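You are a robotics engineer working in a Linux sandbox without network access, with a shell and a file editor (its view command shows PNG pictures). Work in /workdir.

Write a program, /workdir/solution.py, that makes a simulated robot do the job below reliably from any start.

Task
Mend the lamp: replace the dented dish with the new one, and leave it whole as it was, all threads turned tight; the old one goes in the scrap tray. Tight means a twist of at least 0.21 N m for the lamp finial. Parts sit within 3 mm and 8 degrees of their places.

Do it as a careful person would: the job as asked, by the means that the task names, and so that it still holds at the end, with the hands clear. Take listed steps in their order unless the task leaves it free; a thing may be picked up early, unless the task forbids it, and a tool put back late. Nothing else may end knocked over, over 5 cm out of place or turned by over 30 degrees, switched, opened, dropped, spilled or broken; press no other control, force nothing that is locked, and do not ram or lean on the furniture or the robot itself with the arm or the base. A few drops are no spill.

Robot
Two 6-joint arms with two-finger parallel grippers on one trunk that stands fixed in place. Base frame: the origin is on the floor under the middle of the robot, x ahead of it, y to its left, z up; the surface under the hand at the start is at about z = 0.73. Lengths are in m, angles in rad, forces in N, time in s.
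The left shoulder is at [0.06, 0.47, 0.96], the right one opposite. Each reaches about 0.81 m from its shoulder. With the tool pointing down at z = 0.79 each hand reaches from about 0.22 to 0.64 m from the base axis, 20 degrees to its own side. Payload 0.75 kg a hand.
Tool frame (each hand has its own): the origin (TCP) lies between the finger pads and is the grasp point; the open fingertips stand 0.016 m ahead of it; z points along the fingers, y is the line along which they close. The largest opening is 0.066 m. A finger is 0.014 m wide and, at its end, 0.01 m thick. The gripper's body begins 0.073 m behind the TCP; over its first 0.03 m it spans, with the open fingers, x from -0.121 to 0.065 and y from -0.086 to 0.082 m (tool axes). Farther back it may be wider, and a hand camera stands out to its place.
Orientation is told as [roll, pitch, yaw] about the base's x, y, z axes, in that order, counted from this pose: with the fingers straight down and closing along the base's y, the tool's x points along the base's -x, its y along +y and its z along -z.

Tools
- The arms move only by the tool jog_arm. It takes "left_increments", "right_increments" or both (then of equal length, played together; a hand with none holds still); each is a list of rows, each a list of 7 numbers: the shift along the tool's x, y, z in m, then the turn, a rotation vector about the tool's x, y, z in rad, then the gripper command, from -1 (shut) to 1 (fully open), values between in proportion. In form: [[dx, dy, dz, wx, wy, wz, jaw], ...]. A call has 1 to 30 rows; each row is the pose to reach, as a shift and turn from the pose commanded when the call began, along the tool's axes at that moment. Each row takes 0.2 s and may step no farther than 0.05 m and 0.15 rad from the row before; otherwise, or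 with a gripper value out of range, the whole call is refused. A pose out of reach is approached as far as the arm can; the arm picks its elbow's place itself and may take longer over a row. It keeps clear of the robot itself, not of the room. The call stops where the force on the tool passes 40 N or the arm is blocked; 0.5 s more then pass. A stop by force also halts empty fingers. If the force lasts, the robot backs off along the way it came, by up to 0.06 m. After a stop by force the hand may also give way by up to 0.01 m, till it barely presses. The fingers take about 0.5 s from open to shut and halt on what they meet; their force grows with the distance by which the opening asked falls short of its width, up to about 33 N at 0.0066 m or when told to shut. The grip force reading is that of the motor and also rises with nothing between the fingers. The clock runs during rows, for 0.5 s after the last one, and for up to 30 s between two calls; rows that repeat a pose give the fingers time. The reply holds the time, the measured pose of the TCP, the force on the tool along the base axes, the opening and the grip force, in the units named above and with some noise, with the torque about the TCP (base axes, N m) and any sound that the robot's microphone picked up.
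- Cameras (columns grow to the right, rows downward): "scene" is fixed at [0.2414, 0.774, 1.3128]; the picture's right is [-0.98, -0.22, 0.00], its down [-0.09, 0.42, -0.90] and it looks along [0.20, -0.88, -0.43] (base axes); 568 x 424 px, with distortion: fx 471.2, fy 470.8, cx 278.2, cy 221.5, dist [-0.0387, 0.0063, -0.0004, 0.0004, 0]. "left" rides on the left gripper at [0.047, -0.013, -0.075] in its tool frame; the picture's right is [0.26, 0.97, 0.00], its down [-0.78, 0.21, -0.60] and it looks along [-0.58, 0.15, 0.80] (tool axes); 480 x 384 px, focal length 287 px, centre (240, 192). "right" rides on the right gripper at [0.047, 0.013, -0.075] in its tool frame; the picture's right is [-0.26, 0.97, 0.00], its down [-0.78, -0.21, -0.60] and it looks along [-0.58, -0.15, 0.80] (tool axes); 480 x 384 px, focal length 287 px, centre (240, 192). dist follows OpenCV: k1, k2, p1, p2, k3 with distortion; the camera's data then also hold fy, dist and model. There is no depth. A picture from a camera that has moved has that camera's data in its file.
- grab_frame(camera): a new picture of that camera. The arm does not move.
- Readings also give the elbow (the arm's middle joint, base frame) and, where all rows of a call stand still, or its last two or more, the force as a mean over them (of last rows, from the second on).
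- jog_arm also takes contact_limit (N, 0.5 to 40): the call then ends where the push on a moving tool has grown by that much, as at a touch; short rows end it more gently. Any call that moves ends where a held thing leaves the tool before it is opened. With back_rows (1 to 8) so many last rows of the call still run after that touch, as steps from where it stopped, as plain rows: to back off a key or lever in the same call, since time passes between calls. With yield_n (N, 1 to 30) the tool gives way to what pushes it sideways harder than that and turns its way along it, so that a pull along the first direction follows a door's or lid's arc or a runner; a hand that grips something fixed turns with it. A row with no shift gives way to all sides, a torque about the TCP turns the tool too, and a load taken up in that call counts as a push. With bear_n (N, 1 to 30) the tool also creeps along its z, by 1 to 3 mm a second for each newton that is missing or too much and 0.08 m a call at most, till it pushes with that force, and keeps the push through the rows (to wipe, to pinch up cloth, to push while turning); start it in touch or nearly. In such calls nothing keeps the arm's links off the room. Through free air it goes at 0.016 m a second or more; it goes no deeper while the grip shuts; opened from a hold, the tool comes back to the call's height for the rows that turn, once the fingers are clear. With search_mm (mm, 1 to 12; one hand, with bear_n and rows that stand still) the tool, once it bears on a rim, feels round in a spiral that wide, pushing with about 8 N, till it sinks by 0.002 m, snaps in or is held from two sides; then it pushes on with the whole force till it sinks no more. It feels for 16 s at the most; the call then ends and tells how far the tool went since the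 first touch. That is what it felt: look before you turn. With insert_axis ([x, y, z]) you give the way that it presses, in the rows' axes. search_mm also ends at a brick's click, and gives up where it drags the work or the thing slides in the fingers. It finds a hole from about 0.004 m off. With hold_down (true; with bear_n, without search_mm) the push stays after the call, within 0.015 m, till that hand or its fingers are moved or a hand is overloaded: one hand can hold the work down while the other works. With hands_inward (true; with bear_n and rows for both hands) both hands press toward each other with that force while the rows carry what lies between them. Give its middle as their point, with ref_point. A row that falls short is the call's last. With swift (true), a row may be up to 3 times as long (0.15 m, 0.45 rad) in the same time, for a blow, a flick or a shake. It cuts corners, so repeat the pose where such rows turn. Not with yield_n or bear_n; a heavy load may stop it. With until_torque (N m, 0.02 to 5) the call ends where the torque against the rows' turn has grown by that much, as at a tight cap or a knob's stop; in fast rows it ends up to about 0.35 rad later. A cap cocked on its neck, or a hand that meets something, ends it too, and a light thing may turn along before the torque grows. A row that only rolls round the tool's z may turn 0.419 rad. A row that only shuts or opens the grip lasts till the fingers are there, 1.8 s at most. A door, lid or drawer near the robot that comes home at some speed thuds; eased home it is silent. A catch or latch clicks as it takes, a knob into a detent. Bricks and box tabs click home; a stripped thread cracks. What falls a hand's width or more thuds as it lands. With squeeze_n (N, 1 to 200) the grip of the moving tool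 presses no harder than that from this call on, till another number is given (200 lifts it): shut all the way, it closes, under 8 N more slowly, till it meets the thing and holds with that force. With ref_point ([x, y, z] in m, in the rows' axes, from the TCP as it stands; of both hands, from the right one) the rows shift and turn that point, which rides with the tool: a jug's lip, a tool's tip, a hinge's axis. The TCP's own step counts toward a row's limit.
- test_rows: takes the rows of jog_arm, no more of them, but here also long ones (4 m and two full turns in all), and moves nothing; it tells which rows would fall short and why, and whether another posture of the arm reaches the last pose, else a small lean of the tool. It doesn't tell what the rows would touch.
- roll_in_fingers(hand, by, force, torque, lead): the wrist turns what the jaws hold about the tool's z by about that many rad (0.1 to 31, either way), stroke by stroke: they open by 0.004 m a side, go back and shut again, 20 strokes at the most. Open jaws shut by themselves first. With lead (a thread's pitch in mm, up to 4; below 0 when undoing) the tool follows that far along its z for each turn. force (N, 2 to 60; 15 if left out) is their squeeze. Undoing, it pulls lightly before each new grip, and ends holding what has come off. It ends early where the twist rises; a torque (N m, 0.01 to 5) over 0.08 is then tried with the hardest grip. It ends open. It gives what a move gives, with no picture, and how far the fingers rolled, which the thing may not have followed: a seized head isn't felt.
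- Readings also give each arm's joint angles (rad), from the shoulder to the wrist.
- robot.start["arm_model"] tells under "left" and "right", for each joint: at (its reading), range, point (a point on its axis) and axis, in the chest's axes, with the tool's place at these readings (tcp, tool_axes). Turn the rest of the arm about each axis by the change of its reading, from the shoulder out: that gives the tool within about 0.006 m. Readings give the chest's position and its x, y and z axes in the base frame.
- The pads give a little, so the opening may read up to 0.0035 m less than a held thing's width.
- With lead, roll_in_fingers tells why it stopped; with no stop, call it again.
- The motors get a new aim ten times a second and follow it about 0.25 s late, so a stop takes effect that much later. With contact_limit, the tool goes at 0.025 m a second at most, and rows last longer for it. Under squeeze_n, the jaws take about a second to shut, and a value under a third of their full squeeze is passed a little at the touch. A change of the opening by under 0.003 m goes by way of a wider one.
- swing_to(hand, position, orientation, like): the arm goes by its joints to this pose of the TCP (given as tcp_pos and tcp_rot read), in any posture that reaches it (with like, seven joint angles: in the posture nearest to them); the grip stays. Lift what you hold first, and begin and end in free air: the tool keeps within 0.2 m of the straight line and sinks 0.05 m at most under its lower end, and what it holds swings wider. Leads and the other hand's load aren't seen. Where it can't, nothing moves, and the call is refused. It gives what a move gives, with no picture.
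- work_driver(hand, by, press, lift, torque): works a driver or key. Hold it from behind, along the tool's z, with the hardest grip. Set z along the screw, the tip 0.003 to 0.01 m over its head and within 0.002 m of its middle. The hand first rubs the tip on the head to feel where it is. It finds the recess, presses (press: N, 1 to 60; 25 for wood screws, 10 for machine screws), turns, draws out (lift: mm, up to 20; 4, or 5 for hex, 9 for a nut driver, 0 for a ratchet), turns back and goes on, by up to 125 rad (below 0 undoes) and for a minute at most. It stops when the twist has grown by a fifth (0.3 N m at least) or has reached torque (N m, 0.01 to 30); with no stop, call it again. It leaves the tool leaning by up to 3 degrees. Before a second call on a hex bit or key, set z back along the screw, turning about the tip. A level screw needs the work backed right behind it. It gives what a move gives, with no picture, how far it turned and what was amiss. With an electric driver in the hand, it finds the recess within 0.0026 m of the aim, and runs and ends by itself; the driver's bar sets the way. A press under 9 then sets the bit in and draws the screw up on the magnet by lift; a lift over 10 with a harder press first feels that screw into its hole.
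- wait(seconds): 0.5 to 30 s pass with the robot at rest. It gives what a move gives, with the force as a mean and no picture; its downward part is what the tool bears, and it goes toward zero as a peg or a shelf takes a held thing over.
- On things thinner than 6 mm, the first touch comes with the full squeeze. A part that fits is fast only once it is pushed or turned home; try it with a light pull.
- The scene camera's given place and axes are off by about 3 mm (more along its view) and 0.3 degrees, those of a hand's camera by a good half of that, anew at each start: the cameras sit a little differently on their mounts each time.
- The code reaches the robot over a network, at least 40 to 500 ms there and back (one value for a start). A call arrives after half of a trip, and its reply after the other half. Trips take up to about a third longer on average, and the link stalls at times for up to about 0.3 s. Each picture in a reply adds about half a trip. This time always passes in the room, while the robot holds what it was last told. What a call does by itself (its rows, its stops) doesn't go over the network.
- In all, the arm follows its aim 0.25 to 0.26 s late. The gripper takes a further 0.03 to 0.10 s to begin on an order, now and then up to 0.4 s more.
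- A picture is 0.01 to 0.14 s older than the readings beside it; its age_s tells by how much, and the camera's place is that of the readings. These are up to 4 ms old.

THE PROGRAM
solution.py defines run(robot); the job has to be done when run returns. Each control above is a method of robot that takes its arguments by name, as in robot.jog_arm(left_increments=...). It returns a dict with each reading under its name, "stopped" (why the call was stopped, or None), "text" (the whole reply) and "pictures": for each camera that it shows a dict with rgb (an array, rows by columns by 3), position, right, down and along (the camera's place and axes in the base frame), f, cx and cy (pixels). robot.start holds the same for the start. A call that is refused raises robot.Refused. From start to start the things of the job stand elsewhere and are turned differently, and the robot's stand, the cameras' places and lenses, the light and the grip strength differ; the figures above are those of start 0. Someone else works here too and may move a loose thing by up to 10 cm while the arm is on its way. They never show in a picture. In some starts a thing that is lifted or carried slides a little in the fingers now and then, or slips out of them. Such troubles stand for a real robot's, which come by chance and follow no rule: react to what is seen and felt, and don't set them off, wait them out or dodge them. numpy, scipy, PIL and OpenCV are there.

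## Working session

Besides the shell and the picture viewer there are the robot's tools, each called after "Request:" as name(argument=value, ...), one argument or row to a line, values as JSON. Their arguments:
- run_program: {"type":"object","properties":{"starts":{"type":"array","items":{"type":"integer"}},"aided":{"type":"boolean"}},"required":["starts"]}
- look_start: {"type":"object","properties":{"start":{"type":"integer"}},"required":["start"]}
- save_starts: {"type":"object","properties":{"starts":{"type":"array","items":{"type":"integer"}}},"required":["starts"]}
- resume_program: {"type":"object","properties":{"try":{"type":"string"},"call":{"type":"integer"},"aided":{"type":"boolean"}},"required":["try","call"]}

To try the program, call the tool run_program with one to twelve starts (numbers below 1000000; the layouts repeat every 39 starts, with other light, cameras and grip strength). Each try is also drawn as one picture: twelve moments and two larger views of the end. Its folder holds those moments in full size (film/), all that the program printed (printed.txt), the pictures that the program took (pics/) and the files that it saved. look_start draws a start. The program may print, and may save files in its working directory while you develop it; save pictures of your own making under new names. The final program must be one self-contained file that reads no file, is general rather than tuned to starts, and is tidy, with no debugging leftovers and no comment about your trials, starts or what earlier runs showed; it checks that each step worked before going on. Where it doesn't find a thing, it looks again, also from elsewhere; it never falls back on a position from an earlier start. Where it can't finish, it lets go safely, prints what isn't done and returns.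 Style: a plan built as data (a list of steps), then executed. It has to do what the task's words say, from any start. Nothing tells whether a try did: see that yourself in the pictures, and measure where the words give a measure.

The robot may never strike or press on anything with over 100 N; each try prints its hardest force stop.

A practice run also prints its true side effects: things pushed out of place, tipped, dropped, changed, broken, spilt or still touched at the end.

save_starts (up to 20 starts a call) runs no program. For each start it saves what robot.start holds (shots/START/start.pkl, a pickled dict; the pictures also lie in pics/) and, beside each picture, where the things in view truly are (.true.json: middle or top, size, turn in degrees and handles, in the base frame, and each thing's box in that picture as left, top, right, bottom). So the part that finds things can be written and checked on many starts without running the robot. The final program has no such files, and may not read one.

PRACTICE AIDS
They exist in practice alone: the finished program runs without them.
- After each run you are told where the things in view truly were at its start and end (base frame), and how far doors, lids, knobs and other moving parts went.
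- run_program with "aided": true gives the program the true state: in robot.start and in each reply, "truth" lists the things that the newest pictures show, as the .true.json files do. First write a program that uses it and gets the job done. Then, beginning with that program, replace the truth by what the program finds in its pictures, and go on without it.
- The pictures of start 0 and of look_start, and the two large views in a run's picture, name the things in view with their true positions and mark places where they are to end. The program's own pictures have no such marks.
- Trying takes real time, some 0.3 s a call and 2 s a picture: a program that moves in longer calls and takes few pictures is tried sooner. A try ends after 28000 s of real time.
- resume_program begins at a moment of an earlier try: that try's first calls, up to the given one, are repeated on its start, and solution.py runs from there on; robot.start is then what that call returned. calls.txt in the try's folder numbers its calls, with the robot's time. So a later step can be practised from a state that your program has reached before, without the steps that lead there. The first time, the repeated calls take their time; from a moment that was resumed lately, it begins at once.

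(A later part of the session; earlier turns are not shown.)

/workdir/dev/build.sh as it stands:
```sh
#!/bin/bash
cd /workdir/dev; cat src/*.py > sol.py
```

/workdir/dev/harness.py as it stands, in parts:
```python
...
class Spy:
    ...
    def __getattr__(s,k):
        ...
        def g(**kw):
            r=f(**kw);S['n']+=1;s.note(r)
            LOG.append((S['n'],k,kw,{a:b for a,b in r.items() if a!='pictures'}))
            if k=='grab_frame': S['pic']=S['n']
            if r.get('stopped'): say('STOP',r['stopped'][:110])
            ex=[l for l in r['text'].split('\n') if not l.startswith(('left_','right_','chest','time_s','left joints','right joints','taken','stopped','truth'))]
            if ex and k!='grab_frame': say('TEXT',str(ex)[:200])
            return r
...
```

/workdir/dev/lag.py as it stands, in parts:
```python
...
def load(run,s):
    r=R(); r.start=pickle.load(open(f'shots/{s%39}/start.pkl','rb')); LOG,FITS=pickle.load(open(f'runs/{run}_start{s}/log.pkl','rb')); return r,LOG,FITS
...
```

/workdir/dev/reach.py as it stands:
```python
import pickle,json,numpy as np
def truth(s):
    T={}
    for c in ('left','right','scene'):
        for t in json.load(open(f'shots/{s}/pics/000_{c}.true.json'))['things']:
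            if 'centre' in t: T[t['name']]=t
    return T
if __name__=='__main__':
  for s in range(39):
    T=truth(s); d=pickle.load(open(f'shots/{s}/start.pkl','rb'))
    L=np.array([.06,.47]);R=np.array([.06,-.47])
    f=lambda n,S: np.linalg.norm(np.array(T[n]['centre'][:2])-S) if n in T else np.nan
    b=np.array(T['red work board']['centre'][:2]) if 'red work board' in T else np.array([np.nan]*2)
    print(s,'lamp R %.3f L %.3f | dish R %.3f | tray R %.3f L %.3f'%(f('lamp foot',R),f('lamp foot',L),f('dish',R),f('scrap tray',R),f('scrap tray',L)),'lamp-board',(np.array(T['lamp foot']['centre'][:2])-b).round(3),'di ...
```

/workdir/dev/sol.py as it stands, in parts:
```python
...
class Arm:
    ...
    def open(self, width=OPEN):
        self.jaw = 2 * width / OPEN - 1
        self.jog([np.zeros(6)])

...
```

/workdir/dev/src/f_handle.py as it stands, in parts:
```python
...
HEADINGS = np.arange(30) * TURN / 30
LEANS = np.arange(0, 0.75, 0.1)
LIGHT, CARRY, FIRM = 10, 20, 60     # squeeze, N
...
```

```bash
cd /workdir; cat > dev/logq.py <<'EOF'
import sys,pickle; sys.path.insert(0,'/workdir/dev')
import numpy as np,sol
np.set_printoptions(precision=1,suppress=True,linewidth=220)
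LOG,FITS=pickle.load(open(sys.argv[1]+'/log.pkl','rb'))
a,b=int(sys.argv[2]),int(sys.argv[3])
class R: start=pickle.load(open('shots/0/start.pkl','rb'))
A={s:sol.Arm(R,s) for s in('left','right')}
prev=None
for n,k,kw,r in LOG:
    if not a<=n<=b: continue
    if k=='grab_frame': continue
    side='left' if 'left_increments' in kw else 'right' if 'right_increments' in kw else side
    rows=kw.get(side+'_increments');A[side].reply=r;q=A[side].q*1000
    last=np.array(rows[-1]) if rows else np.zeros(7)
    print(n,'roll %5.2f'%last[5],'w %4.1f'%(1000*r[side+'_width']),'dq',(q-prev) if prev is not None else q,'F',np.array(r[side+'_wrist_force']),'T',np.array(r[side+'_wrist_torque'])*100);prev=q
EOF
python dev/logq.py runs/017_start0 13 80; python - <<'EOF'
import pickle
LOG,FITS=pickle.load(open('/workdir/runs/017_start0/log.pkl','rb'))
print(LOG[33][3]['text'][:1500])
EOF
```

```text
14 roll  0.00 w 66.0 dq [ 809.1  892.8 1013.4  -56.4 1451.6   28.8] F [0.9 1.1 3.5] T [-21.  12.   2.]
16 roll  0.00 w 66.0 dq [ -1.1  -0.7  16.  -10.   -9.6  -0.3] F [8.9 8.9 0.6] T [-16.  18.  -4.]
17 roll  0.00 w 66.0 dq [-0.1  4.7  1.1  7.1  1.7  2.9] F [ 1.8  1.4 -5.8] T [ 11. -23.   2.]
18 roll  2.75 w 66.0 dq [  -0.4    3.    -2.7    4.9    2.7 2742.3] F [ 0.4  0.6 -2.9] T [ 10. -11.   3.]
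20 roll -0.00 w 66.0 dq [-0.5 -5.4 -2.1 -9.3 -1.1  7.6] F [-5.8 -5.8 -1.5] T [ 5. 10.  0.]
21 roll -0.01 w 66.0 dq [ 1.  -3.3 -4.4  5.4  0.8 -2.7] F [-7.  -7.5 -1.7] T [ 10. -17.   0.]
22 roll  0.00 w 28.1 dq [ 0.9 -2.7 -4.3 -2.6  2.7 -1. ] F [-6.3 -7.3  0.4] T [ 19. -33.   1.]
23 roll  0.00 w 28.1 dq [-0.5  2.1  2.8  0.6 -7.9 -0.1] F [-0.1 -0.3 15.7] T [-23.  30.   4.]
24 roll -1.20 w 28.1 dq [   -1.8     4.      6.8     1.7    -5.3 -1186.4] F [-0.8 -1.7 12.2] T [-5. 11. -4.]
25 roll  0.00 w 65.9 dq [  3.1  -4.    4.9   1.  -10.5 -11.5] F [2.  0.4 3.4] T [-22.   9.  -3.]
26 roll  1.20 w 65.9 dq [   0.4   -3.3    1.2    1.9    1.3 1193.9] F [3.  2.9 2.7] T [-14.  19.   1.]
28 roll  0.01 w 65.9 dq [ -3.7  -0.7  -5.6 -13.3  17.1   2.9] F [-5.7 -5.4 -3.4] T [ 21. -10.   1.]
29 roll -0.00 w 65.9 dq [ -2.5  -0.7 -24.6  14.7  19.6  -5.2] F [-7.1 -7.7 -2.5] T [  6. -24.   1.]
30 roll  0.00 w 65.9 dq [  0.2   2.   13.6  -7.1 -18.1   9.9] F [9.4 9.4 1.3] T [-9. 22. -3.]
31 roll -0.01 w 65.9 dq [ 3.8  2.  -2.3 -1.3 13.5  0.2] F [ 0.3  0.3 -4.1] T [ 16. -18.   1.]
32 roll -0.00 w 65.9 dq [ -3.8  -0.3  -2.1   5.  -12.2 -15.7] F [-2.7 -2.8  0.3] T [-22.   4.  -2.]
33 roll  0.00 w 28.6 dq [ 1.1 -4.3 -6.8  0.4  7.   0.7] F [-0.4 -0.5  3.9] T [-30.   6.   2.]
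34 roll -5.43 w 28.6 dq [   -8.8    -1.6    -3.9    -2.9    -7.9 -5417.1] F [-0.5 -2.5 -0.9] T [ 1. -1. -2.]
35 roll  0.00 w 66.0 dq [  3.6  -0.3  -0.2   1.    1.  -11.6] F [-0.8 -1.   0. ] T [  6. -14.  -2.]
36 roll  5.43 w 66.0 dq [   1.    -1.2   -1.4    2.6    7.3 5426.3] F [-6.9 -6.6 -1.6] T [  7. -22.   2.]
38 roll  0.01 w 66.0 dq [ 0.1 -5.  -8.1 -4.4 14.6  5.8] F [-7.8 -7.4 -2.2] T [ 14. -10.   0.]
39 roll -0.00 w 66.0 dq [-0.9 -5.8 -6.4  2.2  0.4 -0.2] F [-7.2 -6.8 -2. ] T [-18.   4.  -2.]
40 roll  0.00 w 28.4 dq [  0.4   0.8   0.6  -1.6 -12.4  -0.8] F [-5.1 -5.8  0.4] T [ 13. -27.   3.]
41 roll -5.43 w 28.4 dq [   -9.3    -1.4    -6.3     1.     -5.  -5424.1] F [4.8 4.5 2.8] T [-23.  14.  -2.]
42 roll  0.00 w 66.1 dq [ 2.   0.4  1.2  4.6  3.2 -7.8] F [-0.3 -0.1  0.2] T [  9. -23.   0.]
43 roll  5.43 w 66.1 dq [   4.5   -1.7    0.6   -3.     1.9 5421.8] F [-2.2 -1.3  0.6] T [10. -8. -1.]
45 roll  0.01 w 66.1 dq [-0.3 -1.1 -3.9 -7.5  5.7  9.1] F [-7.1 -7.7 -2.2] T [ 20. -11.   0.]
46 roll -0.01 w 66.1 dq [ -0.5 -14.8 -25.6   5.9  15.1  -3.9] F [-6.8 -6.3 -2.1] T [-9. -3.  0.]
47 roll  0.00 w 28.3 dq [-2.4  0.   0.3  1.7 -1.8 -1.4] F [-4.  -4.4  0. ] T [ 0. 18.  3.]
48 roll -5.43 w 28.3 dq [   -1.8    -2.     -5.7     1.4     6.1 -5423.2] F [-0.6  0.4  3.4] T [-33.  12.  -3.]
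49 roll  0.00 w 66.0 dq [ 0.2  0.3  0.6 -1.  -2.4 -6.6] F [-2.8 -2.5 -0.1] T [-1.  9. -2.]
50 roll  5.43 w 66.0 dq [  -0.1   -3.4   -2.5    3.5   -3.2 5421.7] F [2.6 3.8 2.4] T [-7.  7. -3.]
52 roll  0.00 w 66.0 dq [  4.7   8.9  12.2 -14.9  -3.4   9. ] F [ 9.9 10.1  0.7] T [-6. 20.  1.]
53 roll  0.00 w 28.2 dq [ 1.6  6.   9.8 -2.5 -5.6  4.1] F [9.7 7.9 2.6] T [-25.  24.   0.]
54 roll -5.43 w 27.8 dq [    2.5     1.9    -0.6     3.1     4.2 -5419.5] F [-0.5 -1.2  0.4] T [35. -6. -5.]
55 roll  0.00 w 66.0 dq [-0.5  0.  -0.9 -0.9  1.  -5.5] F [ 1.1  2.1 -2.9] T [ 6.  2. -3.]
56 roll  5.43 w 66.0 dq [   0.6    1.7   -5.3    0.1   -0.8 5420. ] F [ 4.3  4.4 -0.2] T [  0. -10.  -4.]
58 roll  0.01 w 66.0 dq [ -6.6 -11.3  -3.3  12.3   5.    9.3] F [-6.9 -7.  -2.4] T [ 10. -20.   4.]
59 roll -0.02 w 66.0 dq [  4.2  -1.8  -6.6 -10.3   0.4  -5.1] F [ 5.8  4.9 -0.8] T [-9. 18. -2.]
60 roll  0.01 w 66.0 dq [-0.3  8.6  8.3  6.5 -2.7 -2.6] F [8.5 9.7 1.5] T [-24.   8.   3.]
61 roll  0.00 w 28.0 dq [-3.4  6.2 10.1  6.3 -9.1 -3.4] F [1.5 1.8 0.3] T [ 19. -21.   1.]
62 roll -5.43 w 28.0 dq [   -0.6     1.8    -0.      0.6     4.5 -5414.1] F [ 1.3  2.3 -0.2] T [-11.   7.  -3.]
63 roll  0.00 w 66.0 dq [ -0.3  -1.2  -8.3   0.1   8.8 -10.8] F [-2.1 -2.7 -4. ] T [ 15. -16.  -1.]
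64 roll  5.43 w 66.0 dq [  -0.3    2.3    6.6    0.3   -8.6 5417.3] F [ 0.5  0.4 -1.8] T [ 14. -10.   4.]
66 roll  0.00 w 66.0 dq [  7.9 -10.5  -9.6 -13.8   7.8  21.6] F [-7.1 -8.6 -2.1] T [20. -6. -2.]
67 roll  0.00 w 28.0 dq [ 0.1 -7.2 -9.9 -2.1  8.3 -0.2] F [-5.1 -6.   0.2] T [ 7. 11.  1.]
68 roll -5.43 w 28.0 dq [   -3.      0.8     0.3     2.4    -1.2 -5418.6] F [ 0.2 -0.3  3. ] T [ 1. 25. -4.]
69 roll  0.00 w 66.0 dq [ 1.6 -0.1  0.2 -0.  -0.5 -3.4] F [-1.3 -1.5  1.1] T [-12.  19.  -1.]
70 roll  5.42 w 66.0 dq [   0.9   -1.9   -0.5   -1.    -4.3 5405.7] F [2.2 2.5 2.1] T [-16.  14.   0.]
72 roll  0.02 w 66.0 dq [-2.2  6.2  4.   9.2  4.3  9. ] F [ 9.7 10.1  0. ] T [  7. -18.   5.]
73 roll -0.01 w 66.0 dq [-4.1  3.2  2.4 -2.6 -3.6 -1.7] F [8.1 9.  1.2] T [-11.  23.   2.]
74 roll -0.01 w 66.0 dq [-0.  -0.7 -2.5  6.5  4.1 -3.7] F [-6.6 -6.4 -3.1] T [  9. -22.   2.]
75 roll  0.00 w 28.2 dq [ 0.3  0.6  0.4 -1.1 -2.3  2.5] F [-4.  -4.7 -1.1] T [3. 5. 5.]
76 roll -5.43 w 28.1 dq [   -1.7    -4.6    -8.4     2.      7.4 -5419.3] F [1.4 1.6 4.7] T [-13.   6.  -1.]
77 roll  0.00 w 28.1 dq [  1.8   9.1 -47.2  -0.3  59.4 -11.4] F [ 2.5  2.1 -4.8] T [  8. -20.   3.]
79 roll  2.66 w 28.1 dq [-356.   260.2  212.1    6.2   27.5 2290.6] F [8.5 5.3 1.7] T [-10.  -5.   1.]
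80 roll  0.37 w 28.1 dq [ -54.2 -152.5  459.9  -28.5 -610.8  369.6] F [ 1.5 -0.1  2.4] T [-1. 16. -3.]
time_s: 70.5
left_tcp_pos: [0.2685, 0.4192, 1.1174]
left_tcp_rot: [0.016, -0.028, -0.002]
left_wrist_force: [0.6, -0.2, 0.2]
left_wrist_torque: [0.02, 0.01, 0.02]
left_width: 0.066
left_grasp_force: 0.1
left_joint angles: [0.26, -0.471, 0.0, 1.833, -0.023, 1.759, 0.253]
left_elbow: [-0.0216, 0.4911, 1.2503]
right_tcp_pos: [0.4137, -0.1254, 0.9619]
right_tcp_rot: [0.049, 0.035, -2.828]
right_wrist_force: [-0.5, -2.5, -0.9]
right_wrist_torque: [0.01, -0.01, -0.02]
right_width: 0.0286
right_grasp_force: 20.0
right_joint angles: [0.796, 0.492, 0.0, 1.196, -0.059, 1.445, -2.653]
right_elbow: [0.1948, -0.3322, 1.1969]
right joints allow a turn about the tool's z of: [5.585, -0.349]
chest position: [0.0001, -0.0, 0.96]
chest axes: [[1.0, 0.0, -0.0001], [0.0, 1.0, 0.0], [0.0001, 0.0, 1.0]]
```

```bash
cd /workdir; sed -i 's/^LEANS = np.arange(0, 0.75, 0.1)/LEANS = np.arange(0, 0.95, 0.1)/' dev/src/f_handle.py; bash dev/build.sh; python dev/reach.py | cut -c1-75 | awk '{printf "%s  ", $0; if (NR%2==0) print ""}'
```

```text
0 lamp R 0.486 L 0.688 | dish R 0.596 | tray R 0.775 L 0.548 lamp-board [-0  1 lamp R 0.619 L 0.556 | dish R 0.367 | tray R 0.814 L 0.411 lamp-board [0.  
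2 lamp R 0.627 L 0.439 | dish R 0.428 | tray R 0.834 L 0.336 lamp-board [-0  3 lamp R 0.475 L 0.645 | dish R 0.363 | tray R 0.803 L 0.420 lamp-board [-0  
4 lamp R 0.500 L 0.590 | dish R 0.324 | tray R 0.845 L 0.448 lamp-board [-0  5 lamp R 0.424 L 0.672 | dish R 0.392 | tray R 0.654 L 0.518 lamp-board [-0  
6 lamp R 0.530 L 0.605 | dish R 0.341 | tray R 0.827 L 0.451 lamp-board [-0  7 lamp R 0.554 L 0.620 | dish R 0.447 | tray R 0.761 L 0.446 lamp-board [0.  
8 lamp R 0.559 L 0.714 | dish R 0.355 | tray R 0.803 L 0.420 lamp-board [ 0  9 lamp R 0.425 L 0.682 | dish R 0.498 | tray R 0.741 L 0.518 lamp-board [-0  
10 lamp R 0.511 L 0.653 | dish R 0.356 | tray R 0.816 L 0.456 lamp-board [-  11 lamp R 0.635 L 0.573 | dish R 0.450 | tray R 0.812 L 0.472 lamp-board [-  
12 lamp R 0.532 L 0.700 | dish R 0.439 | tray R 0.700 L 0.551 lamp-board [0  13 lamp R 0.536 L 0.624 | dish R 0.382 | tray R 0.691 L 0.444 lamp-board [0  
14 lamp R 0.409 L 0.714 | dish R 0.531 | tray R 0.754 L 0.505 lamp-board [-  15 lamp R 0.506 L 0.589 | dish R 0.413 | tray R 0.796 L 0.485 lamp-board [-  
16 lamp R 0.593 L 0.578 | dish R 0.419 | tray R 0.767 L 0.444 lamp-board [0  17 lamp R 0.707 L 0.562 | dish R 0.584 | tray R 0.872 L 0.427 lamp-board [0  
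18 lamp R 0.568 L 0.561 | dish R 0.342 | tray R 0.827 L 0.467 lamp-board [-  19 lamp R 0.550 L 0.585 | dish R 0.315 | tray R 0.740 L 0.409 lamp-board [0  
20 lamp R 0.505 L 0.685 | dish R 0.343 | tray R 0.741 L 0.408 lamp-board [   21 lamp R 0.471 L 0.690 | dish R 0.319 | tray R 0.758 L 0.439 lamp-board [-  
22 lamp R 0.582 L 0.733 | dish R 0.357 | tray R 0.808 L 0.461 lamp-board [   23 lamp R 0.488 L 0.605 | dish R 0.362 | tray R 0.690 L 0.446 lamp-board [-  
24 lamp R 0.581 L 0.482 | dish R 0.448 | tray R 0.834 L 0.345 lamp-board [-  25 lamp R 0.550 L 0.546 | dish R 0.378 | tray R 0.823 L 0.452 lamp-board [-  
26 lamp R 0.540 L 0.561 | dish R 0.407 | tray R 0.827 L 0.456 lamp-board [-  27 lamp R 0.472 L 0.669 | dish R 0.282 | tray R 0.758 L 0.448 lamp-board [-  
28 lamp R 0.580 L 0.677 | dish R 0.314 | tray R 0.757 L 0.509 lamp-board [0  29 lamp R 0.615 L 0.536 | dish R 0.438 | tray R 0.816 L 0.470 lamp-board [-  
30 lamp R 0.597 L 0.536 | dish R 0.370 | tray R 0.825 L 0.466 lamp-board [-  31 lamp R 0.639 L 0.577 | dish R 0.490 | tray R 0.815 L 0.475 lamp-board [-  
32 lamp R 0.402 L 0.721 | dish R 0.415 | tray R nan L nan lamp-board [nan n  33 lamp R 0.429 L 0.720 | dish R 0.317 | tray R 0.700 L 0.551 lamp-board [-  
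34 lamp R 0.541 L 0.512 | dish R 0.392 | tray R 0.790 L 0.368 lamp-board [-  35 lamp R 0.526 L 0.742 | dish R 0.316 | tray R 0.769 L 0.492 lamp-board [   
36 lamp R 0.566 L 0.571 | dish R 0.460 | tray R 0.783 L 0.489 lamp-board [-  37 lamp R 0.391 L 0.674 | dish R 0.403 | tray R nan L nan lamp-board [nan n  
38 lamp R 0.569 L 0.660 | dish R 0.318 | tray R 0.726 L 0.527 lamp-board [0  
```

Request:
run_program(
  starts=[0,1,8,2],
  aided=true,
)

```text
start 0: the program ran to its end; ended at 317 s after 153 calls; force stops 0; side effects: ol dish old is still touched; picture: runs/018_start0/film.png
truly, at the start (base frame, m): lamp foot middle [0.403, -0.126, 0.847], turned -45.0 degrees; long stem middle [0.403, -0.126, 0.818], turned -45.0 degrees; dish middle [0.57, -0.162, 0.765], turned -94.0 degrees; short stem middle [0.403, -0.126, 0.905], turned -45.0 degrees; lotus collar middle [0.403, -0.126, 0.932], turned -45.0 degrees; lamp finial middle [0.403, -0.126, 0.967], turned -45.0 degrees; dented dish middle [0.403, -0.126, 0.867], turned -45.0 degrees; scrap tray top [0.512, 0.16, 0.749], turned -90.0 degrees; red work board middle [0.499, -0.115, 0.737], turned -90.0 degrees; scrap tray middle [0.512, 0.16, 0.757], turned -90.0 degrees
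truly, at the end (base frame, m): lamp foot middle [0.421, -0.122, 0.847], turned -20.0 degrees; long stem middle [0.421, -0.122, 0.818], turned -20.0 degrees; dish middle [0.57, -0.162, 0.765], turned -94.0 degrees; short stem middle [0.588, -0.309, 0.763], turned 13.0 degrees; lotus collar middle [0.402, -0.411, 0.754], turned -60.0 degrees; lamp finial middle [0.47, -0.316, 0.771], turned -139.0 degrees; dented dish middle [0.512, 0.153, 0.849], turned -77.0 degrees; scrap tray top [0.512, 0.16, 0.749], turned -90.0 degrees; scrap tray middle [0.512, 0.16, 0.757], turned -90.0 degrees; red work board middle [0.499, -0.115, 0.737], turned -90.0 degrees; leaflet middle [0.814, -0.133, 0.863], turned -90.0 degrees
744.8] err [ 2.9  0.9 -0.7] E [2.6 2.1 0. ]
110   216   fit collar 0.72 231 d [ 0.2 -0.1 -0.7] [-0.1  0.3  0. ] 0.1s
112   221   fit collar 0.73 231 d [-0.1 -0.   0.1] [-0.1  0.  -0. ] 0.2s
117   229   fit collar 0.88 160 d [-0.1 -1.  -5. ] [-0.   0.6 -0. ] 0.1s
117   229  seen r collar [ 401.1 -410.4  745.4] err [-0.9  0.6  0.4] E [2.6 1.4 0. ]
117   229 ===== set_aside short stem
119   235   fit foot+foot+longs+dented+short 0.61 305 d [ 2.4 -0.6 -0.7] [-0.1 -0.3  0.1] 0.4s
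119   235  seen r lamp [ 425.1 -122.3  744.1] err [ 4.1  0.7 -1.4] E [2.7 1.7 0. ]
121   238   fit foot+foot+longs+dented+short 0.53 443 d [-0.6 -0.4  1.1] [ 0.1 -0.3  1.1] 0.5s
121   238  seen r lamp [ 423.6 -122.9  745.2] err [ 2.6  0.1 -0.3] E [2.6 2.  0. ]
126   247   fit short 0.53 319 d [0.8 0.1 0.1] [-0.4 -0.9 -0. ] 0.2s
128   253   fit short 0.56 313 d [-0.1  0.  -0.1] [-0.1  0.3  0. ] 0.2s
130   258   fit short 0.53 313 d [ 0.1 -0.   0.2] [ 0.  -0.3  0. ] 0.6s
135   266   fit short 0.74 192 d [-2.  -0.8 -2.1] [-0.2  0.3  0. ] 0.4s
135   266  seen r short stem [ 586.4 -309.7  744.6] err [-1.6 -0.7 -0.4] E [2.8 1.8 0. ]
135   266 ===== scrap dented dish
138   283   fit tray 0.86 166 d [-2.2  0.4 -9. ] [ 1.9 -0.4 -1.6] 0.3s
138   283  seen l tray [508.1 151.2 738.2] err [-3.9 -8.8 -6.8] E [-3.6  1.7 -0. ]
140   289   fit foot+foot+longs+dented 0.52 258 d [ -7.7 -20.6   7.6] [-3.3 -1.3 -4.2] 0.7s
140   289  seen l lamp [ 411.6 -131.1  747.2] err [-9.4 -8.1  1.7] E [-0.2  2.9  0.1]
142   293   fit foot+foot+longs+dented 0.49 230 d [ 2.4  0.1 -0.7] [-0.3 -0.4 -0. ] 0.3s
142   293  seen l lamp [ 412.2 -129.7  745.9] err [-8.8 -6.7  0.4] E [0.1 3.3 0.1]
145   297   fit foot+foot+longs+dented 0.54 424 d [ 1.1  1.3 -0. ] [0.6 0.3 0.5] 1.2s
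145   297  seen l lamp [ 414.1 -129.8  745.9] err [-6.9 -6.8  0.4] E [-0.5  3.   0. ]
151   309   fit dented 0.65 244 d [ 0.7 -0.2  0.8] [-0.4 -1.  -0.5] 0.4s
153   316   fit dented 0.31 303 d [ 0.2 -1.5 -0.2] [ 2.1 -1.6  0.2] 0.4s
153   316   fit dented 0.42 291 d [-2.  -6.6 -1.9] [-1.3  0.4 -0.1] 0.2s
Traceback (most recent call last):
  File "solution.py", line 7, in run
    H.say('=====',step.__name__,*a); step(job,*a)
                                     ~~~~^^^^^^^^
  File "/workdir/dev/sol.py", line 1183, in scrap
    self.check_hold(arm)
    ~~~~~~~~~~~~~~~^^^^^
  File "/workdir/dev/sol.py", line 969, in check_hold
    raise Trouble(f'the {part} cannot be made out in the fingers')
sol.Trouble: the dented dish cannot be made out in the fingers

start 1: the program ran to its end; ended at 315 s after 169 calls; force stops 0; side effects: ol dish old is still touched; picture: runs/018_start1/film.png
truly, at the start (base frame, m): lamp foot middle [0.412, 0.039, 0.847], turned -133.0 degrees; long stem middle [0.412, 0.039, 0.818], turned -133.0 degrees; dish middle [0.375, -0.281, 0.765], turned -132.0 degrees; short stem middle [0.412, 0.039, 0.905], turned -133.0 degrees; lotus collar middle [0.412, 0.039, 0.932], turned -133.0 degrees; lamp finial middle [0.412, 0.039, 0.967], turned -133.0 degrees; dented dish middle [0.412, 0.039, 0.867], turned -133.0 degrees; scrap tray top [0.415, 0.263, 0.749], turned -91.0 degrees; scrap tray middle [0.415, 0.263, 0.757], turned -91.0 degrees; red work board middle [0.397, -0.012, 0.737], turned -91.0 degrees
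truly, at the end (base frame, m): lamp foot middle [0.413, 0.043, 0.847], turned -108.0 degrees; long stem middle [0.413, 0.043, 0.818], turned -108.0 degrees; dish middle [0.375, -0.281, 0.765], turned -132.0 degrees; short stem middle [0.276, 0.307, 0.763], turned 15.0 degrees; lotus collar middle [0.267, -0.055, 0.754], turned 136.0 degrees; lamp finial middle [0.256, 0.225, 0.771], turned 166.0 degrees; dented dish middle [0.391, 0.265, 0.849], turned -92.0 degrees; scrap tray top [0.415, 0.263, 0.749], turned -91.0 degrees; scrap tray middle [0.415, 0.263, 0.757], turned -91.0 degrees; red work board middle [0.397, -0.012, 0.737], turned -91.0 degrees
46   271 TEXT ['head pan, tilt: [-0.051, 0.991]']
147   272 TEXT ['head pan, tilt: [-0.051, 0.991]']
148   272   fit short 0.62 186 d [-0.4 -1.5 -8.5] [ 0.4 -1.   0. ] 0.4s
148   272  seen l short stem [272.9 307.9 745.8] err [-3.1  0.9  0.8] E [ 1.9 -1.7 -0.1]
148   272 ===== scrap dented dish
149   282 TEXT ['head pan, tilt: [-0.051, 0.991]']
150   282   fit tray 0.89 147 d [-19.3  20.6  -5. ] [-1.5 -0.3  2.6] 0.4s
150   282  seen l tray [409.7 267.  746.7] err [-5.3  4.   1.7] E [ 3.3 -1.3 -0.1]
151   284 TEXT ['head pan, tilt: [-0.051, 0.991]']
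152   284   fit tray 0.88 142 d [-14.5  -0.2  -0.1] [ 0.5 -0.2  0.2] 0.4s
152   284  seen l tray [394.8 265.8 746.7] err [-20.2   2.8   1.7] E [ 2.9 -1.2 -0.1]
153   287 TEXT ['head pan, tilt: [-0.051, 0.991]']
154   287   fit tray 0.87 146 d [-1.7  0.6 -0.4] [ 0.3 -0.1  0.2] 0.4s
154   287  seen l tray [393.  265.7 746.3] err [-22.    2.7   1.3] E [ 2.6 -1.1 -0.1]
155   292 TEXT ['head pan, tilt: [-0.051, 0.991]']
156   292   fit foot+foot+longs+dented 0.65 235 d [-8.4  1.1 -2.4] [ 0.4  1.6 -0.6] 0.3s
156   292  seen l lamp [410.9  46.  745.8] err [-2.1  3.   0.3] E [ 2.2 -2.7 -0.1]
157   294 TEXT ['head pan, tilt: [-0.051, 0.991]']
158   297 TEXT ['head pan, tilt: [-0.051, 0.991]']
159   297   fit foot+foot+longs+dented 0.52 438 d [1.6 0.3 1.7] [-0.1 -0.   0.8] 0.6s
159   297  seen l lamp [412.4  46.6 747.5] err [-0.6  3.6  2. ] E [ 2.3 -2.7 -0.1]
160   299 TEXT ['head pan, tilt: [-0.051, 0.991]']
161   300 TEXT ['head pan, tilt: [-0.051, 0.991]']
162   301 TEXT ['head pan, tilt: [-0.051, 0.991]']
163   302 TEXT ['head pan, tilt: [-0.051, 0.991]']
164   303 TEXT ['head pan, tilt: [-0.051, 0.991]']
165   305 TEXT ['head pan, tilt: [-0.051, 0.991]']
166   309 TEXT ['head pan, tilt: [-0.051, 0.991]']
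167   309   fit dented 0.45 288 d [ 3.8 -3.7 -4.3] [-2.3 -1.3 -0.1] 0.4s
168   314 TEXT ['head pan, tilt: [-0.051, 0.991]']
169   314   fit dented 0.45 294 d [ 0.3 -0.   0. ] [-0.2 -0.3  0.2] 0.4s
169   314   fit dented 0.44 294 d [ 0.3 -0.  -0. ] [-0.2 -0.3  0.2] 0.2s
Traceback (most recent call last):
  File "solution.py", line 7, in run
    H.say('=====',step.__name__,*a); step(job,*a)
                                     ~~~~^^^^^^^^
  File "/workdir/dev/sol.py", line 1183, in scrap
    self.check_hold(arm)
    ~~~~~~~~~~~~~~~^^^^^
  File "/workdir/dev/sol.py", line 969, in check_hold
    raise Trouble(f'the {part} cannot be made out in the fingers')
sol.Trouble: the dented dish cannot be made out in the fingers

start 8: the program ran to its end; ended at 732 s after 355 calls; force stops 0; side effects: none; picture: runs/018_start8/film.png
truly, at the start (base frame, m): lamp foot middle [0.483, -0.105, 0.847], turned -90.0 degrees; long stem middle [0.483, -0.105, 0.818], turned -90.0 degrees; dish middle [0.366, -0.29, 0.765], turned -134.0 degrees; short stem middle [0.483, -0.105, 0.905], turned -90.0 degrees; lotus collar middle [0.483, -0.105, 0.932], turned -90.0 degrees; lamp finial middle [0.483, -0.105, 0.967], turned -90.0 degrees; dented dish middle [0.483, -0.105, 0.867], turned -90.0 degrees; scrap tray top [0.417, 0.249, 0.749], turned -90.0 degrees; red work board middle [0.402, -0.026, 0.737], turned -90.0 degrees; scrap tray middle [0.417, 0.249, 0.757], turned -90.0 degrees
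truly, at the end (base frame, m): lamp foot middle [0.475, -0.101, 0.847], turned -70.0 degrees; dish middle [0.476, -0.102, 0.867], turned -143.0 degrees; short stem middle [0.476, -0.101, 0.905], turned -65.0 degrees; lotus collar middle [0.513, -0.33, 0.754], turned -26.0 degrees; dented dish middle [0.411, 0.263, 0.769], turned -166.0 degrees; scrap tray top [0.417, 0.249, 0.749], turned -90.0 degrees; red work board middle [0.402, -0.026, 0.737], turned -90.0 degrees; leaflet middle [0.726, 0.019, 0.863], turned -90.0 degrees; scrap tray middle [0.417, 0.249, 0.757], turned -90.0 degrees
 638   fit foot+foot+longs 0.62 251 d [ 1.1 -1.3  1. ] [-0.4  0.  -0. ] 0.3s
306   638  seen r lamp [476.7 -99.3 745.3] err [ 1.7  1.7 -0.2] E [2.4 1.9 0. ]
308   643   fit dented 0.76 284 d [ 0.9  6.1 -1.3] [0.9 0.9 3.4] 0.1s
308   643  seen r new dish [ 366.4 -288.6  745.8] err [0.4 1.4 0.8] E [1.6 1.  0. ]
311   646   fit dented 0.73 356 d [-1.8  0.8  0.3] [ 0.3 -0.   0.3] 0.3s
311   646  seen r new dish [ 364.7 -288.1  746.1] err [-1.3  1.9  1.1] E [1.3 1.  0. ]
316   653   fit dented 0.75 271 d [ 0.1 -0.2 -0.1] [-0.2 -0.1 -0.1] 0.2s
318   658   fit dented 0.57 283 d [ 3.2  3.  -4. ] [ 1.6 -0.2  0.6] 0.3s
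320   661   fit dented 0.55 280 d [-0.4  0.   0.4] [0.2 0.3 0.3] 0.3s
331   686   fit foot+foot+longs+dented 0.70 249 d [ 0.1 -2.   0.8] [-0.3 -0.  -2. ] 0.2s
331   686  seen r lamp [476.8 -99.9 746.2] err [1.8 1.1 0.7] E [2.8 1.9 0. ]
331   686   fit dented 0.71 201 d [ 0.  -0.1 -0. ] [ 0.  -0.   0.1] 0.2s
331   686 ===== fit_on short stem
333   694   fit short 0.74 188 d [1.  1.3 0.9] [ 1.6 -0.6  0. ] 0.2s
333   694  seen r short stem [ 285.4 -122.1  746.9] err [-0.6  0.9  1.9] E [ 1.2  2.5 -0. ]
335   696   fit short 0.62 327 d [-1.   1.2  0.1] [ 0.5  0.3 -0. ] 0.1s
335   696  seen r short stem [ 284.6 -121.2  747. ] err [-1.4  1.8  2. ] E [ 0.7  2.2 -0. ]
340   703   fit short 0.54 325 d [0.  0.2 0.1] [-0.2  0.4 -0. ] 0.2s
342   708   fit short 0.53 320 d [ 0.1  0.4 -0.6] [ 0.3  0.3 -0. ] 0.2s
342   708   fit foot+foot+longs+dented 0.73 177 d [-3.3 -9.7 -0.5] [-2.1  0.6 -0.3] 0.3s
342   708  seen r lamp [476.7 -99.6 745.5] err [1.7 1.4 0. ] E [2.7 1.6 0. ]
344   710   fit short 0.53 320 d [ 0.2 -0.2 -0.1] [-0.5 -0.3  0. ] 0.1s
344   710   fit foot+foot+longs+dented 0.70 177 d [ 0.7 -0.   0.3] [ 0.  -0.3  0.4] 0.2s
344   710  seen r lamp [476.2 -99.8 745.9] err [1.2 1.2 0.4] E [ 2.7  1.9 -0. ]
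350   726 TEXT ['the right tool went since the first touch: [-0.0008, -0.0004, -0.0484]']
355   732   fit foot+foot+longs+dented+short 0.62 301 d [ 0.1 -0.5 -1. ] [-0.2  0.2 -0.1] 0.4s
355   732  seen r lamp [477.4 -99.3 744.9] err [ 2.4  1.7 -0.6] E [2.9 1.6 0. ]
355   732   fit short 0.44 168 d [1.1 1.3 0.9] [-0.  0.  0.] 0.1s
Traceback (most recent call last):
  File "solution.py", line 7, in run
    H.say('=====',step.__name__,*a); step(job,*a)
                                     ~~~~^^^^^^^^
  File "/workdir/dev/sol.py", line 1221, in fit_on
    raise Trouble(f'the {part} does not sit in its place')
sol.Trouble: the short stem does not sit in its place

start 2: the program ran to its end; ended at 239 s after 135 calls; force stops 0; side effects: none; picture: runs/018_start2/film.png
truly, at the start (base frame, m): lamp foot middle [0.306, 0.107, 0.847], turned -101.0 degrees; long stem middle [0.306, 0.107, 0.818], turned -101.0 degrees; dish middle [0.395, -0.204, 0.765], turned 179.0 degrees; short stem middle [0.306, 0.107, 0.905], turned -101.0 degrees; lotus collar middle [0.306, 0.107, 0.932], turned -101.0 degrees; lamp finial middle [0.306, 0.107, 0.967], turned -101.0 degrees; dented dish middle [0.306, 0.107, 0.867], turned -101.0 degrees; scrap tray top [0.355, 0.31, 0.749], turned -89.0 degrees; red work board middle [0.343, 0.035, 0.737], turned -89.0 degrees; scrap tray middle [0.355, 0.31, 0.757], turned -89.0 degrees
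truly, at the end (base frame, m): lamp foot middle [0.312, 0.104, 0.847], turned -62.0 degrees; long stem middle [0.312, 0.104, 0.818], turned -62.0 degrees; dish middle [0.395, -0.204, 0.765], turned 179.0 degrees; short stem middle [0.23, 0.266, 0.763], turned 17.0 degrees; lotus collar middle [0.469, 0.259, 0.754], turned 88.0 degrees; lamp finial middle [0.248, -0.057, 0.771], turned 137.0 degrees; dented dish middle [0.312, 0.104, 0.867], turned -62.0 degrees; scrap tray top [0.35, 0.311, 0.749], turned -91.0 degrees; scrap tray middle [0.35, 0.311, 0.757], turned -91.0 degrees; red work board middle [0.343, 0.035, 0.737], turned -89.0 degrees
fit collar 0.64 241 d [ 0.  0. -0.] [ 0.4 -0.1  0. ] 0.2s
109   191   fit collar 0.83 170 d [-0.7  0.3 -0.2] [ 0.   0.5 -0. ] 0.1s
109   191  seen l collar [468.8 259.  745.2] err [-0.2  0.   0.2] E [-1.3  0.5 -0. ]
109   191 ===== set_aside short stem
112   202   fit foot+foot+longs+dented+short 0.57 302 d [ 0.6  1.6 -0.4] [0.6 0.2 0.1] 0.2s
112   202  seen l lamp [315.1 105.2 744.4] err [ 3.1  1.2 -1.1] E [-1.9  0.3 -0. ]
114   204   fit foot+foot+longs+dented+short 0.53 488 d [-0.6 -0.5  1.6] [-0.5 -0.4  0.2] 0.3s
114   204  seen l lamp [313.4 106.1 746. ] err [1.4 2.1 0.5] E [-1.4  0.7 -0. ]
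122   214   fit short 0.47 318 d [ 0.2  0.7 -1.7] [4.8 2.8 0. ] 0.3s
124   221   fit short 0.55 313 d [0.6 0.5 2.2] [-1.   4.5 -0.1] 0.1s
126   227   fit short 0.57 294 d [ 0.7 -0.3 -0.5] [-0.4 -1.2  0. ] 0.3s
128   231   fit short 0.54 289 d [ 0.5  0.1 -0.2] [ 0.1 -0.7  0. ] 0.5s
130   232   fit short 0.54 289 d [-0.  0. -0.] [-0.  0. -0.] 0.3s
135   239   fit short 0.66 164 d [-0.4  0.5 -6.4] [ 0.5  0.3 -0. ] 0.2s
135   239  seen l short stem [230.6 267.2 747.1] err [0.6 1.2 2.1] E [-1.9  0.4 -0. ]
135   239 ===== scrap dented dish
Traceback (most recent call last):
  File "/workdir/dev/sol.py", line 892, in carrier
    arm = self.best_way(part, [self.home(part), end], arms, leans)[0]
          ~~~~~~~~~~~~~^^^^^^^^^^^^^^^^^^^^^^^^^^^^^^^^^^^^^^^^^^^
  File "/workdir/dev/sol.py", line 887, in best_way
    return cheapest(ways, costs, f'carry the {part}')
  File "/workdir/dev/sol.py", line 858, in cheapest
    raise Trouble(f'there is no way to {what}')
sol.Trouble: there is no way to carry the dented dish

During handling of the above exception, another exception occurred:

Traceback (most recent call last):
  File "solution.py", line 7, in run
    H.say('=====',step.__name__,*a); step(job,*a)
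                                     ~~~~^^^^^^^^
  File "/workdir/dev/sol.py", line 1167, in scrap
    arm = self.holder() or self.carrier(part, ('tray', self.at['tray']), self.arms)
                           ~~~~~~~~~~~~^^^^^^^^^^^^^^^^^^^^^^^^^^^^^^^^^^^^^^^^^^^^
  File "/workdir/dev/sol.py", line 894, in carrier
    arm = self.best_way(part, [end], arms, leans)[0]
          ~~~~~~~~~~~~~^^^^^^^^^^^^^^^^^^^^^^^^^^
  File "/workdir/dev/sol.py", line 887, in best_way
    return cheapest(ways, costs, f'carry the {part}')
  File "/workdir/dev/sol.py", line 858, in cheapest
    raise Trouble(f'there is no way to {what}')
sol.Trouble: there is no way to carry the dented dish
```

```bash
cd /workdir; sed -i "s/'taken','stopped','truth'))/'taken','stopped','truth','head pan'))/" dev/harness.py; cat dev/sheet.py; ls runs/018_start1/fits | tail -22; ls runs/018_start0/fits | tail -12
```

```text
import sys,glob,cv2,numpy as np,os
def sheet(files,out,cols=4,w=480,h=384):
    ims=[]
    for f in files:
        im=cv2.imread(f) if isinstance(f,str) else f
        im=cv2.resize(im,(w,h),interpolation=cv2.INTER_AREA if im.shape[1]>w else cv2.INTER_CUBIC)
        if isinstance(f,str): cv2.putText(im,os.path.basename(f)[:-4],(3,14),0,0.5,(0,255,255),1)
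        ims.append(im)
    while len(ims)%cols: ims.append(ims[0]*0)
    cv2.imwrite(out,np.vstack([np.hstack(ims[i:i+cols]) for i in range(0,len(ims),cols)]))
if __name__=='__main__':
    fs=[f for f in sys.argv[2:] if '/000_' not in f]
    sheet(fs,'/workdir/dev/s.png',int(sys.argv[1]))
100_054_finial.jpg
102_055_foot+foot+longs+dented+short+collar.jpg
104_056_foot+foot+longs+dented+short+collar.jpg
112_057_collar.jpg
114_058_collar.jpg
116_059_collar.jpg
121_060_collar.jpg
124_061_foot+foot+longs+dented+short.jpg
126_062_foot+foot+longs+dented+short.jpg
134_063_short.jpg
137_064_short.jpg
139_065_short.jpg
142_066_short.jpg
148_067_short.jpg
150_068_tray.jpg
152_069_tray.jpg
154_070_tray.jpg
156_071_foot+foot+longs+dented.jpg
159_072_foot+foot+longs+dented.jpg
167_073_dented.jpg
169_074_dented.jpg
169_075_dented.jpg
121_060_foot+foot+longs+dented+short.jpg
126_061_short.jpg
128_062_short.jpg
130_063_short.jpg
135_064_short.jpg
138_065_tray.jpg
140_066_foot+foot+longs+dented.jpg
142_067_foot+foot+longs+dented.jpg
145_068_foot+foot+longs+dented.jpg
151_069_dented.jpg
153_070_dented.jpg
153_071_dented.jpg
```

```bash
cd /workdir; python dev/sheet.py 4 runs/018_start1/fits/{150,152,154,159,167}_* runs/018_start1/fits/169_074* runs/018_start0/fits/{138,140,145,151}_* runs/018_start0/fits/153_*
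```

```text
(no output)
```

View /workdir/dev/s.png

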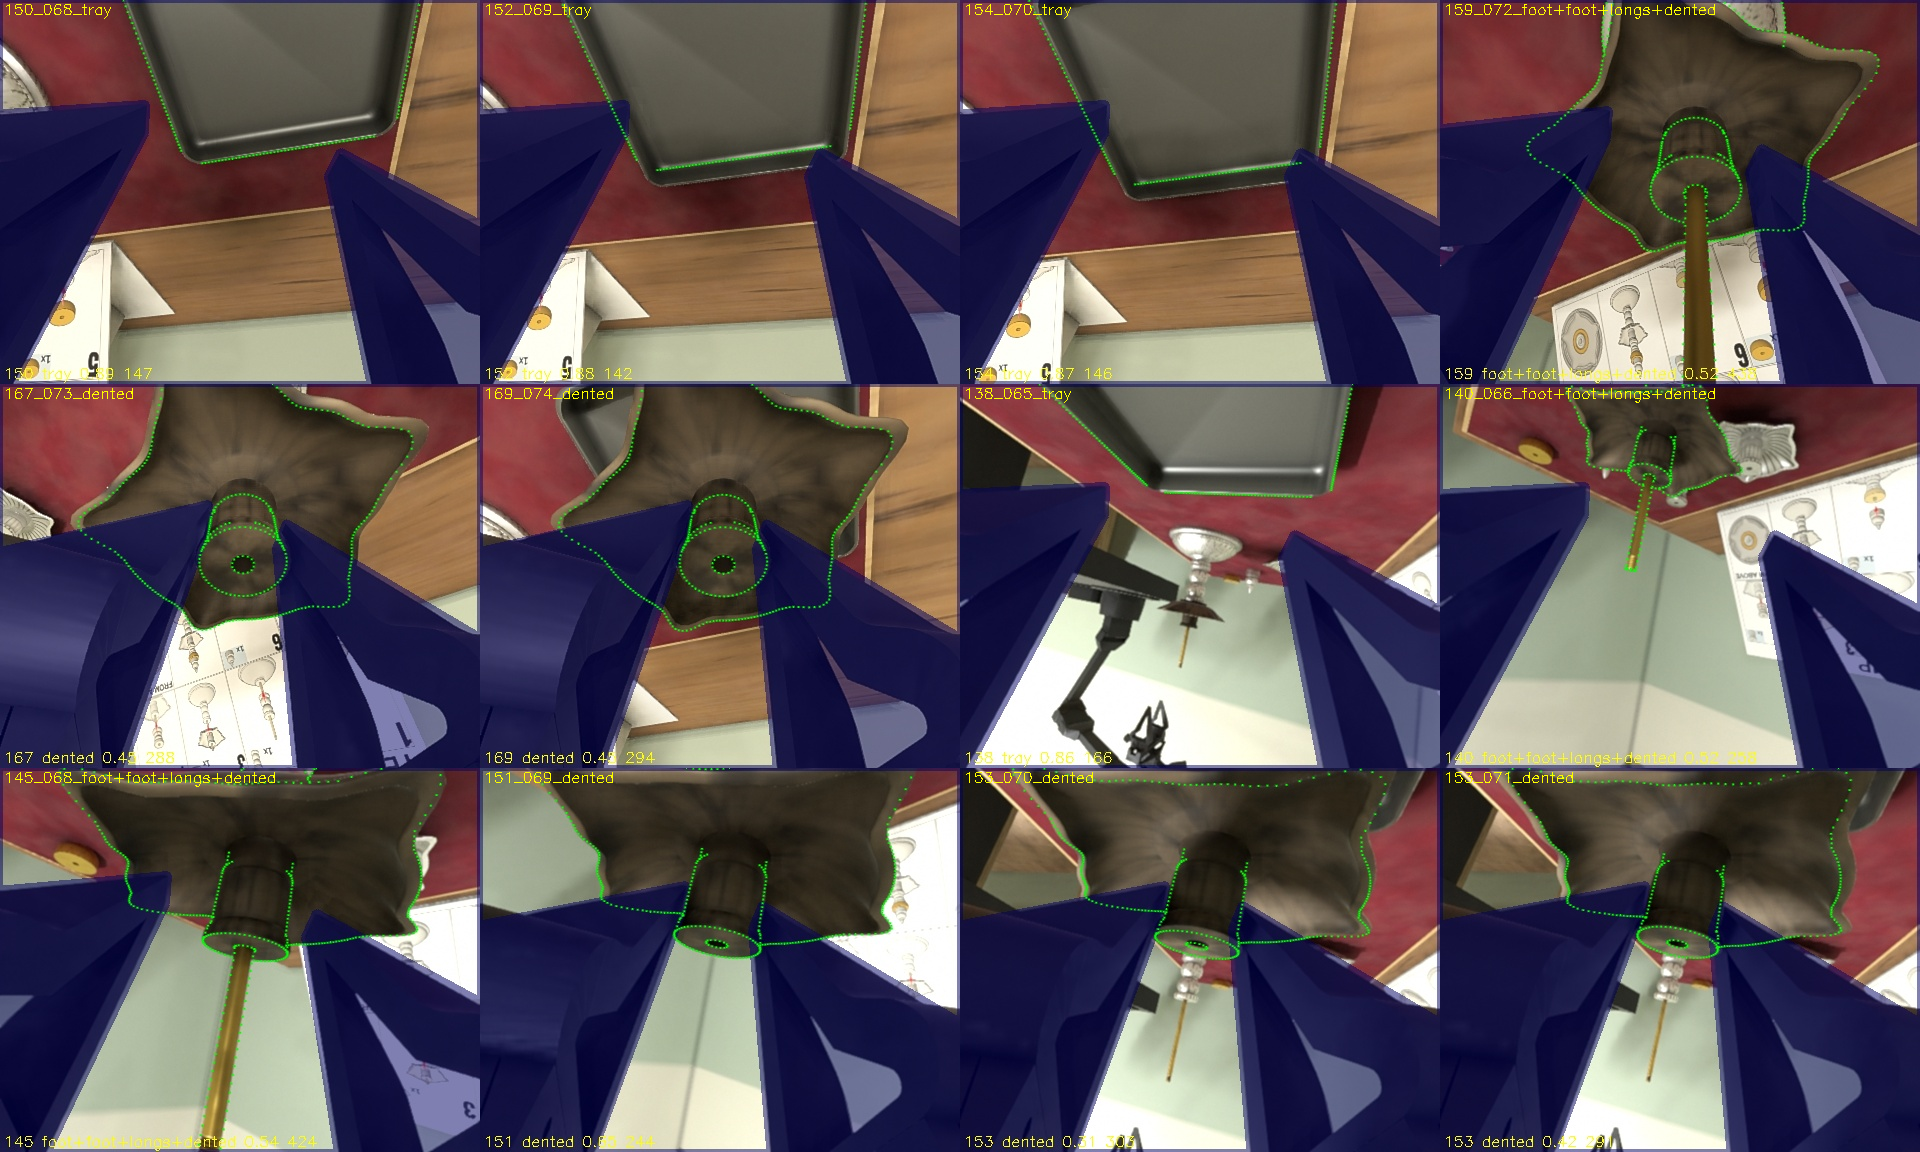

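```bash
cd /workdir; ls runs/018_start8/fits | tail -32 | tr '\n' ' '; python dev/sheet.py 4 $(ls runs/018_start8/fits/{308,311,316,318,320,331,333,335,342,355}_* | grep -v xxx | awk -F_ '!(($2 $4) in s){s[$2 $4]=1; print}' | head -12)
```

```text
258_078_foot+foot+longs+dented+short.jpg 266_079_short.jpg 268_080_short.jpg 273_081_short.jpg 276_082_tray.jpg 279_083_tray.jpg 281_084_tray.jpg 283_085_tray.jpg 285_086_foot+foot+longs+dented.jpg 288_087_foot+foot+longs+dented.jpg 292_088_dented.jpg 294_089_dented.jpg 300_090_dented.jpg 300_091_dented.jpg 304_092_foot+foot+longs.jpg 306_093_foot+foot+longs.jpg 308_094_dented.jpg 311_095_dented.jpg 316_096_dented.jpg 318_097_dented.jpg 320_098_dented.jpg 331_099_foot+foot+longs+dented.jpg 331_100_dented.jpg 333_101_short.jpg 335_102_short.jpg 340_103_short.jpg 342_104_short.jpg 342_105_foot+foot+longs+dented.jpg 344_106_short.jpg 344_107_foot+foot+longs+dented.jpg 355_108_foot+foot+longs+dented+short.jpg 355_109_short.jpg 
```

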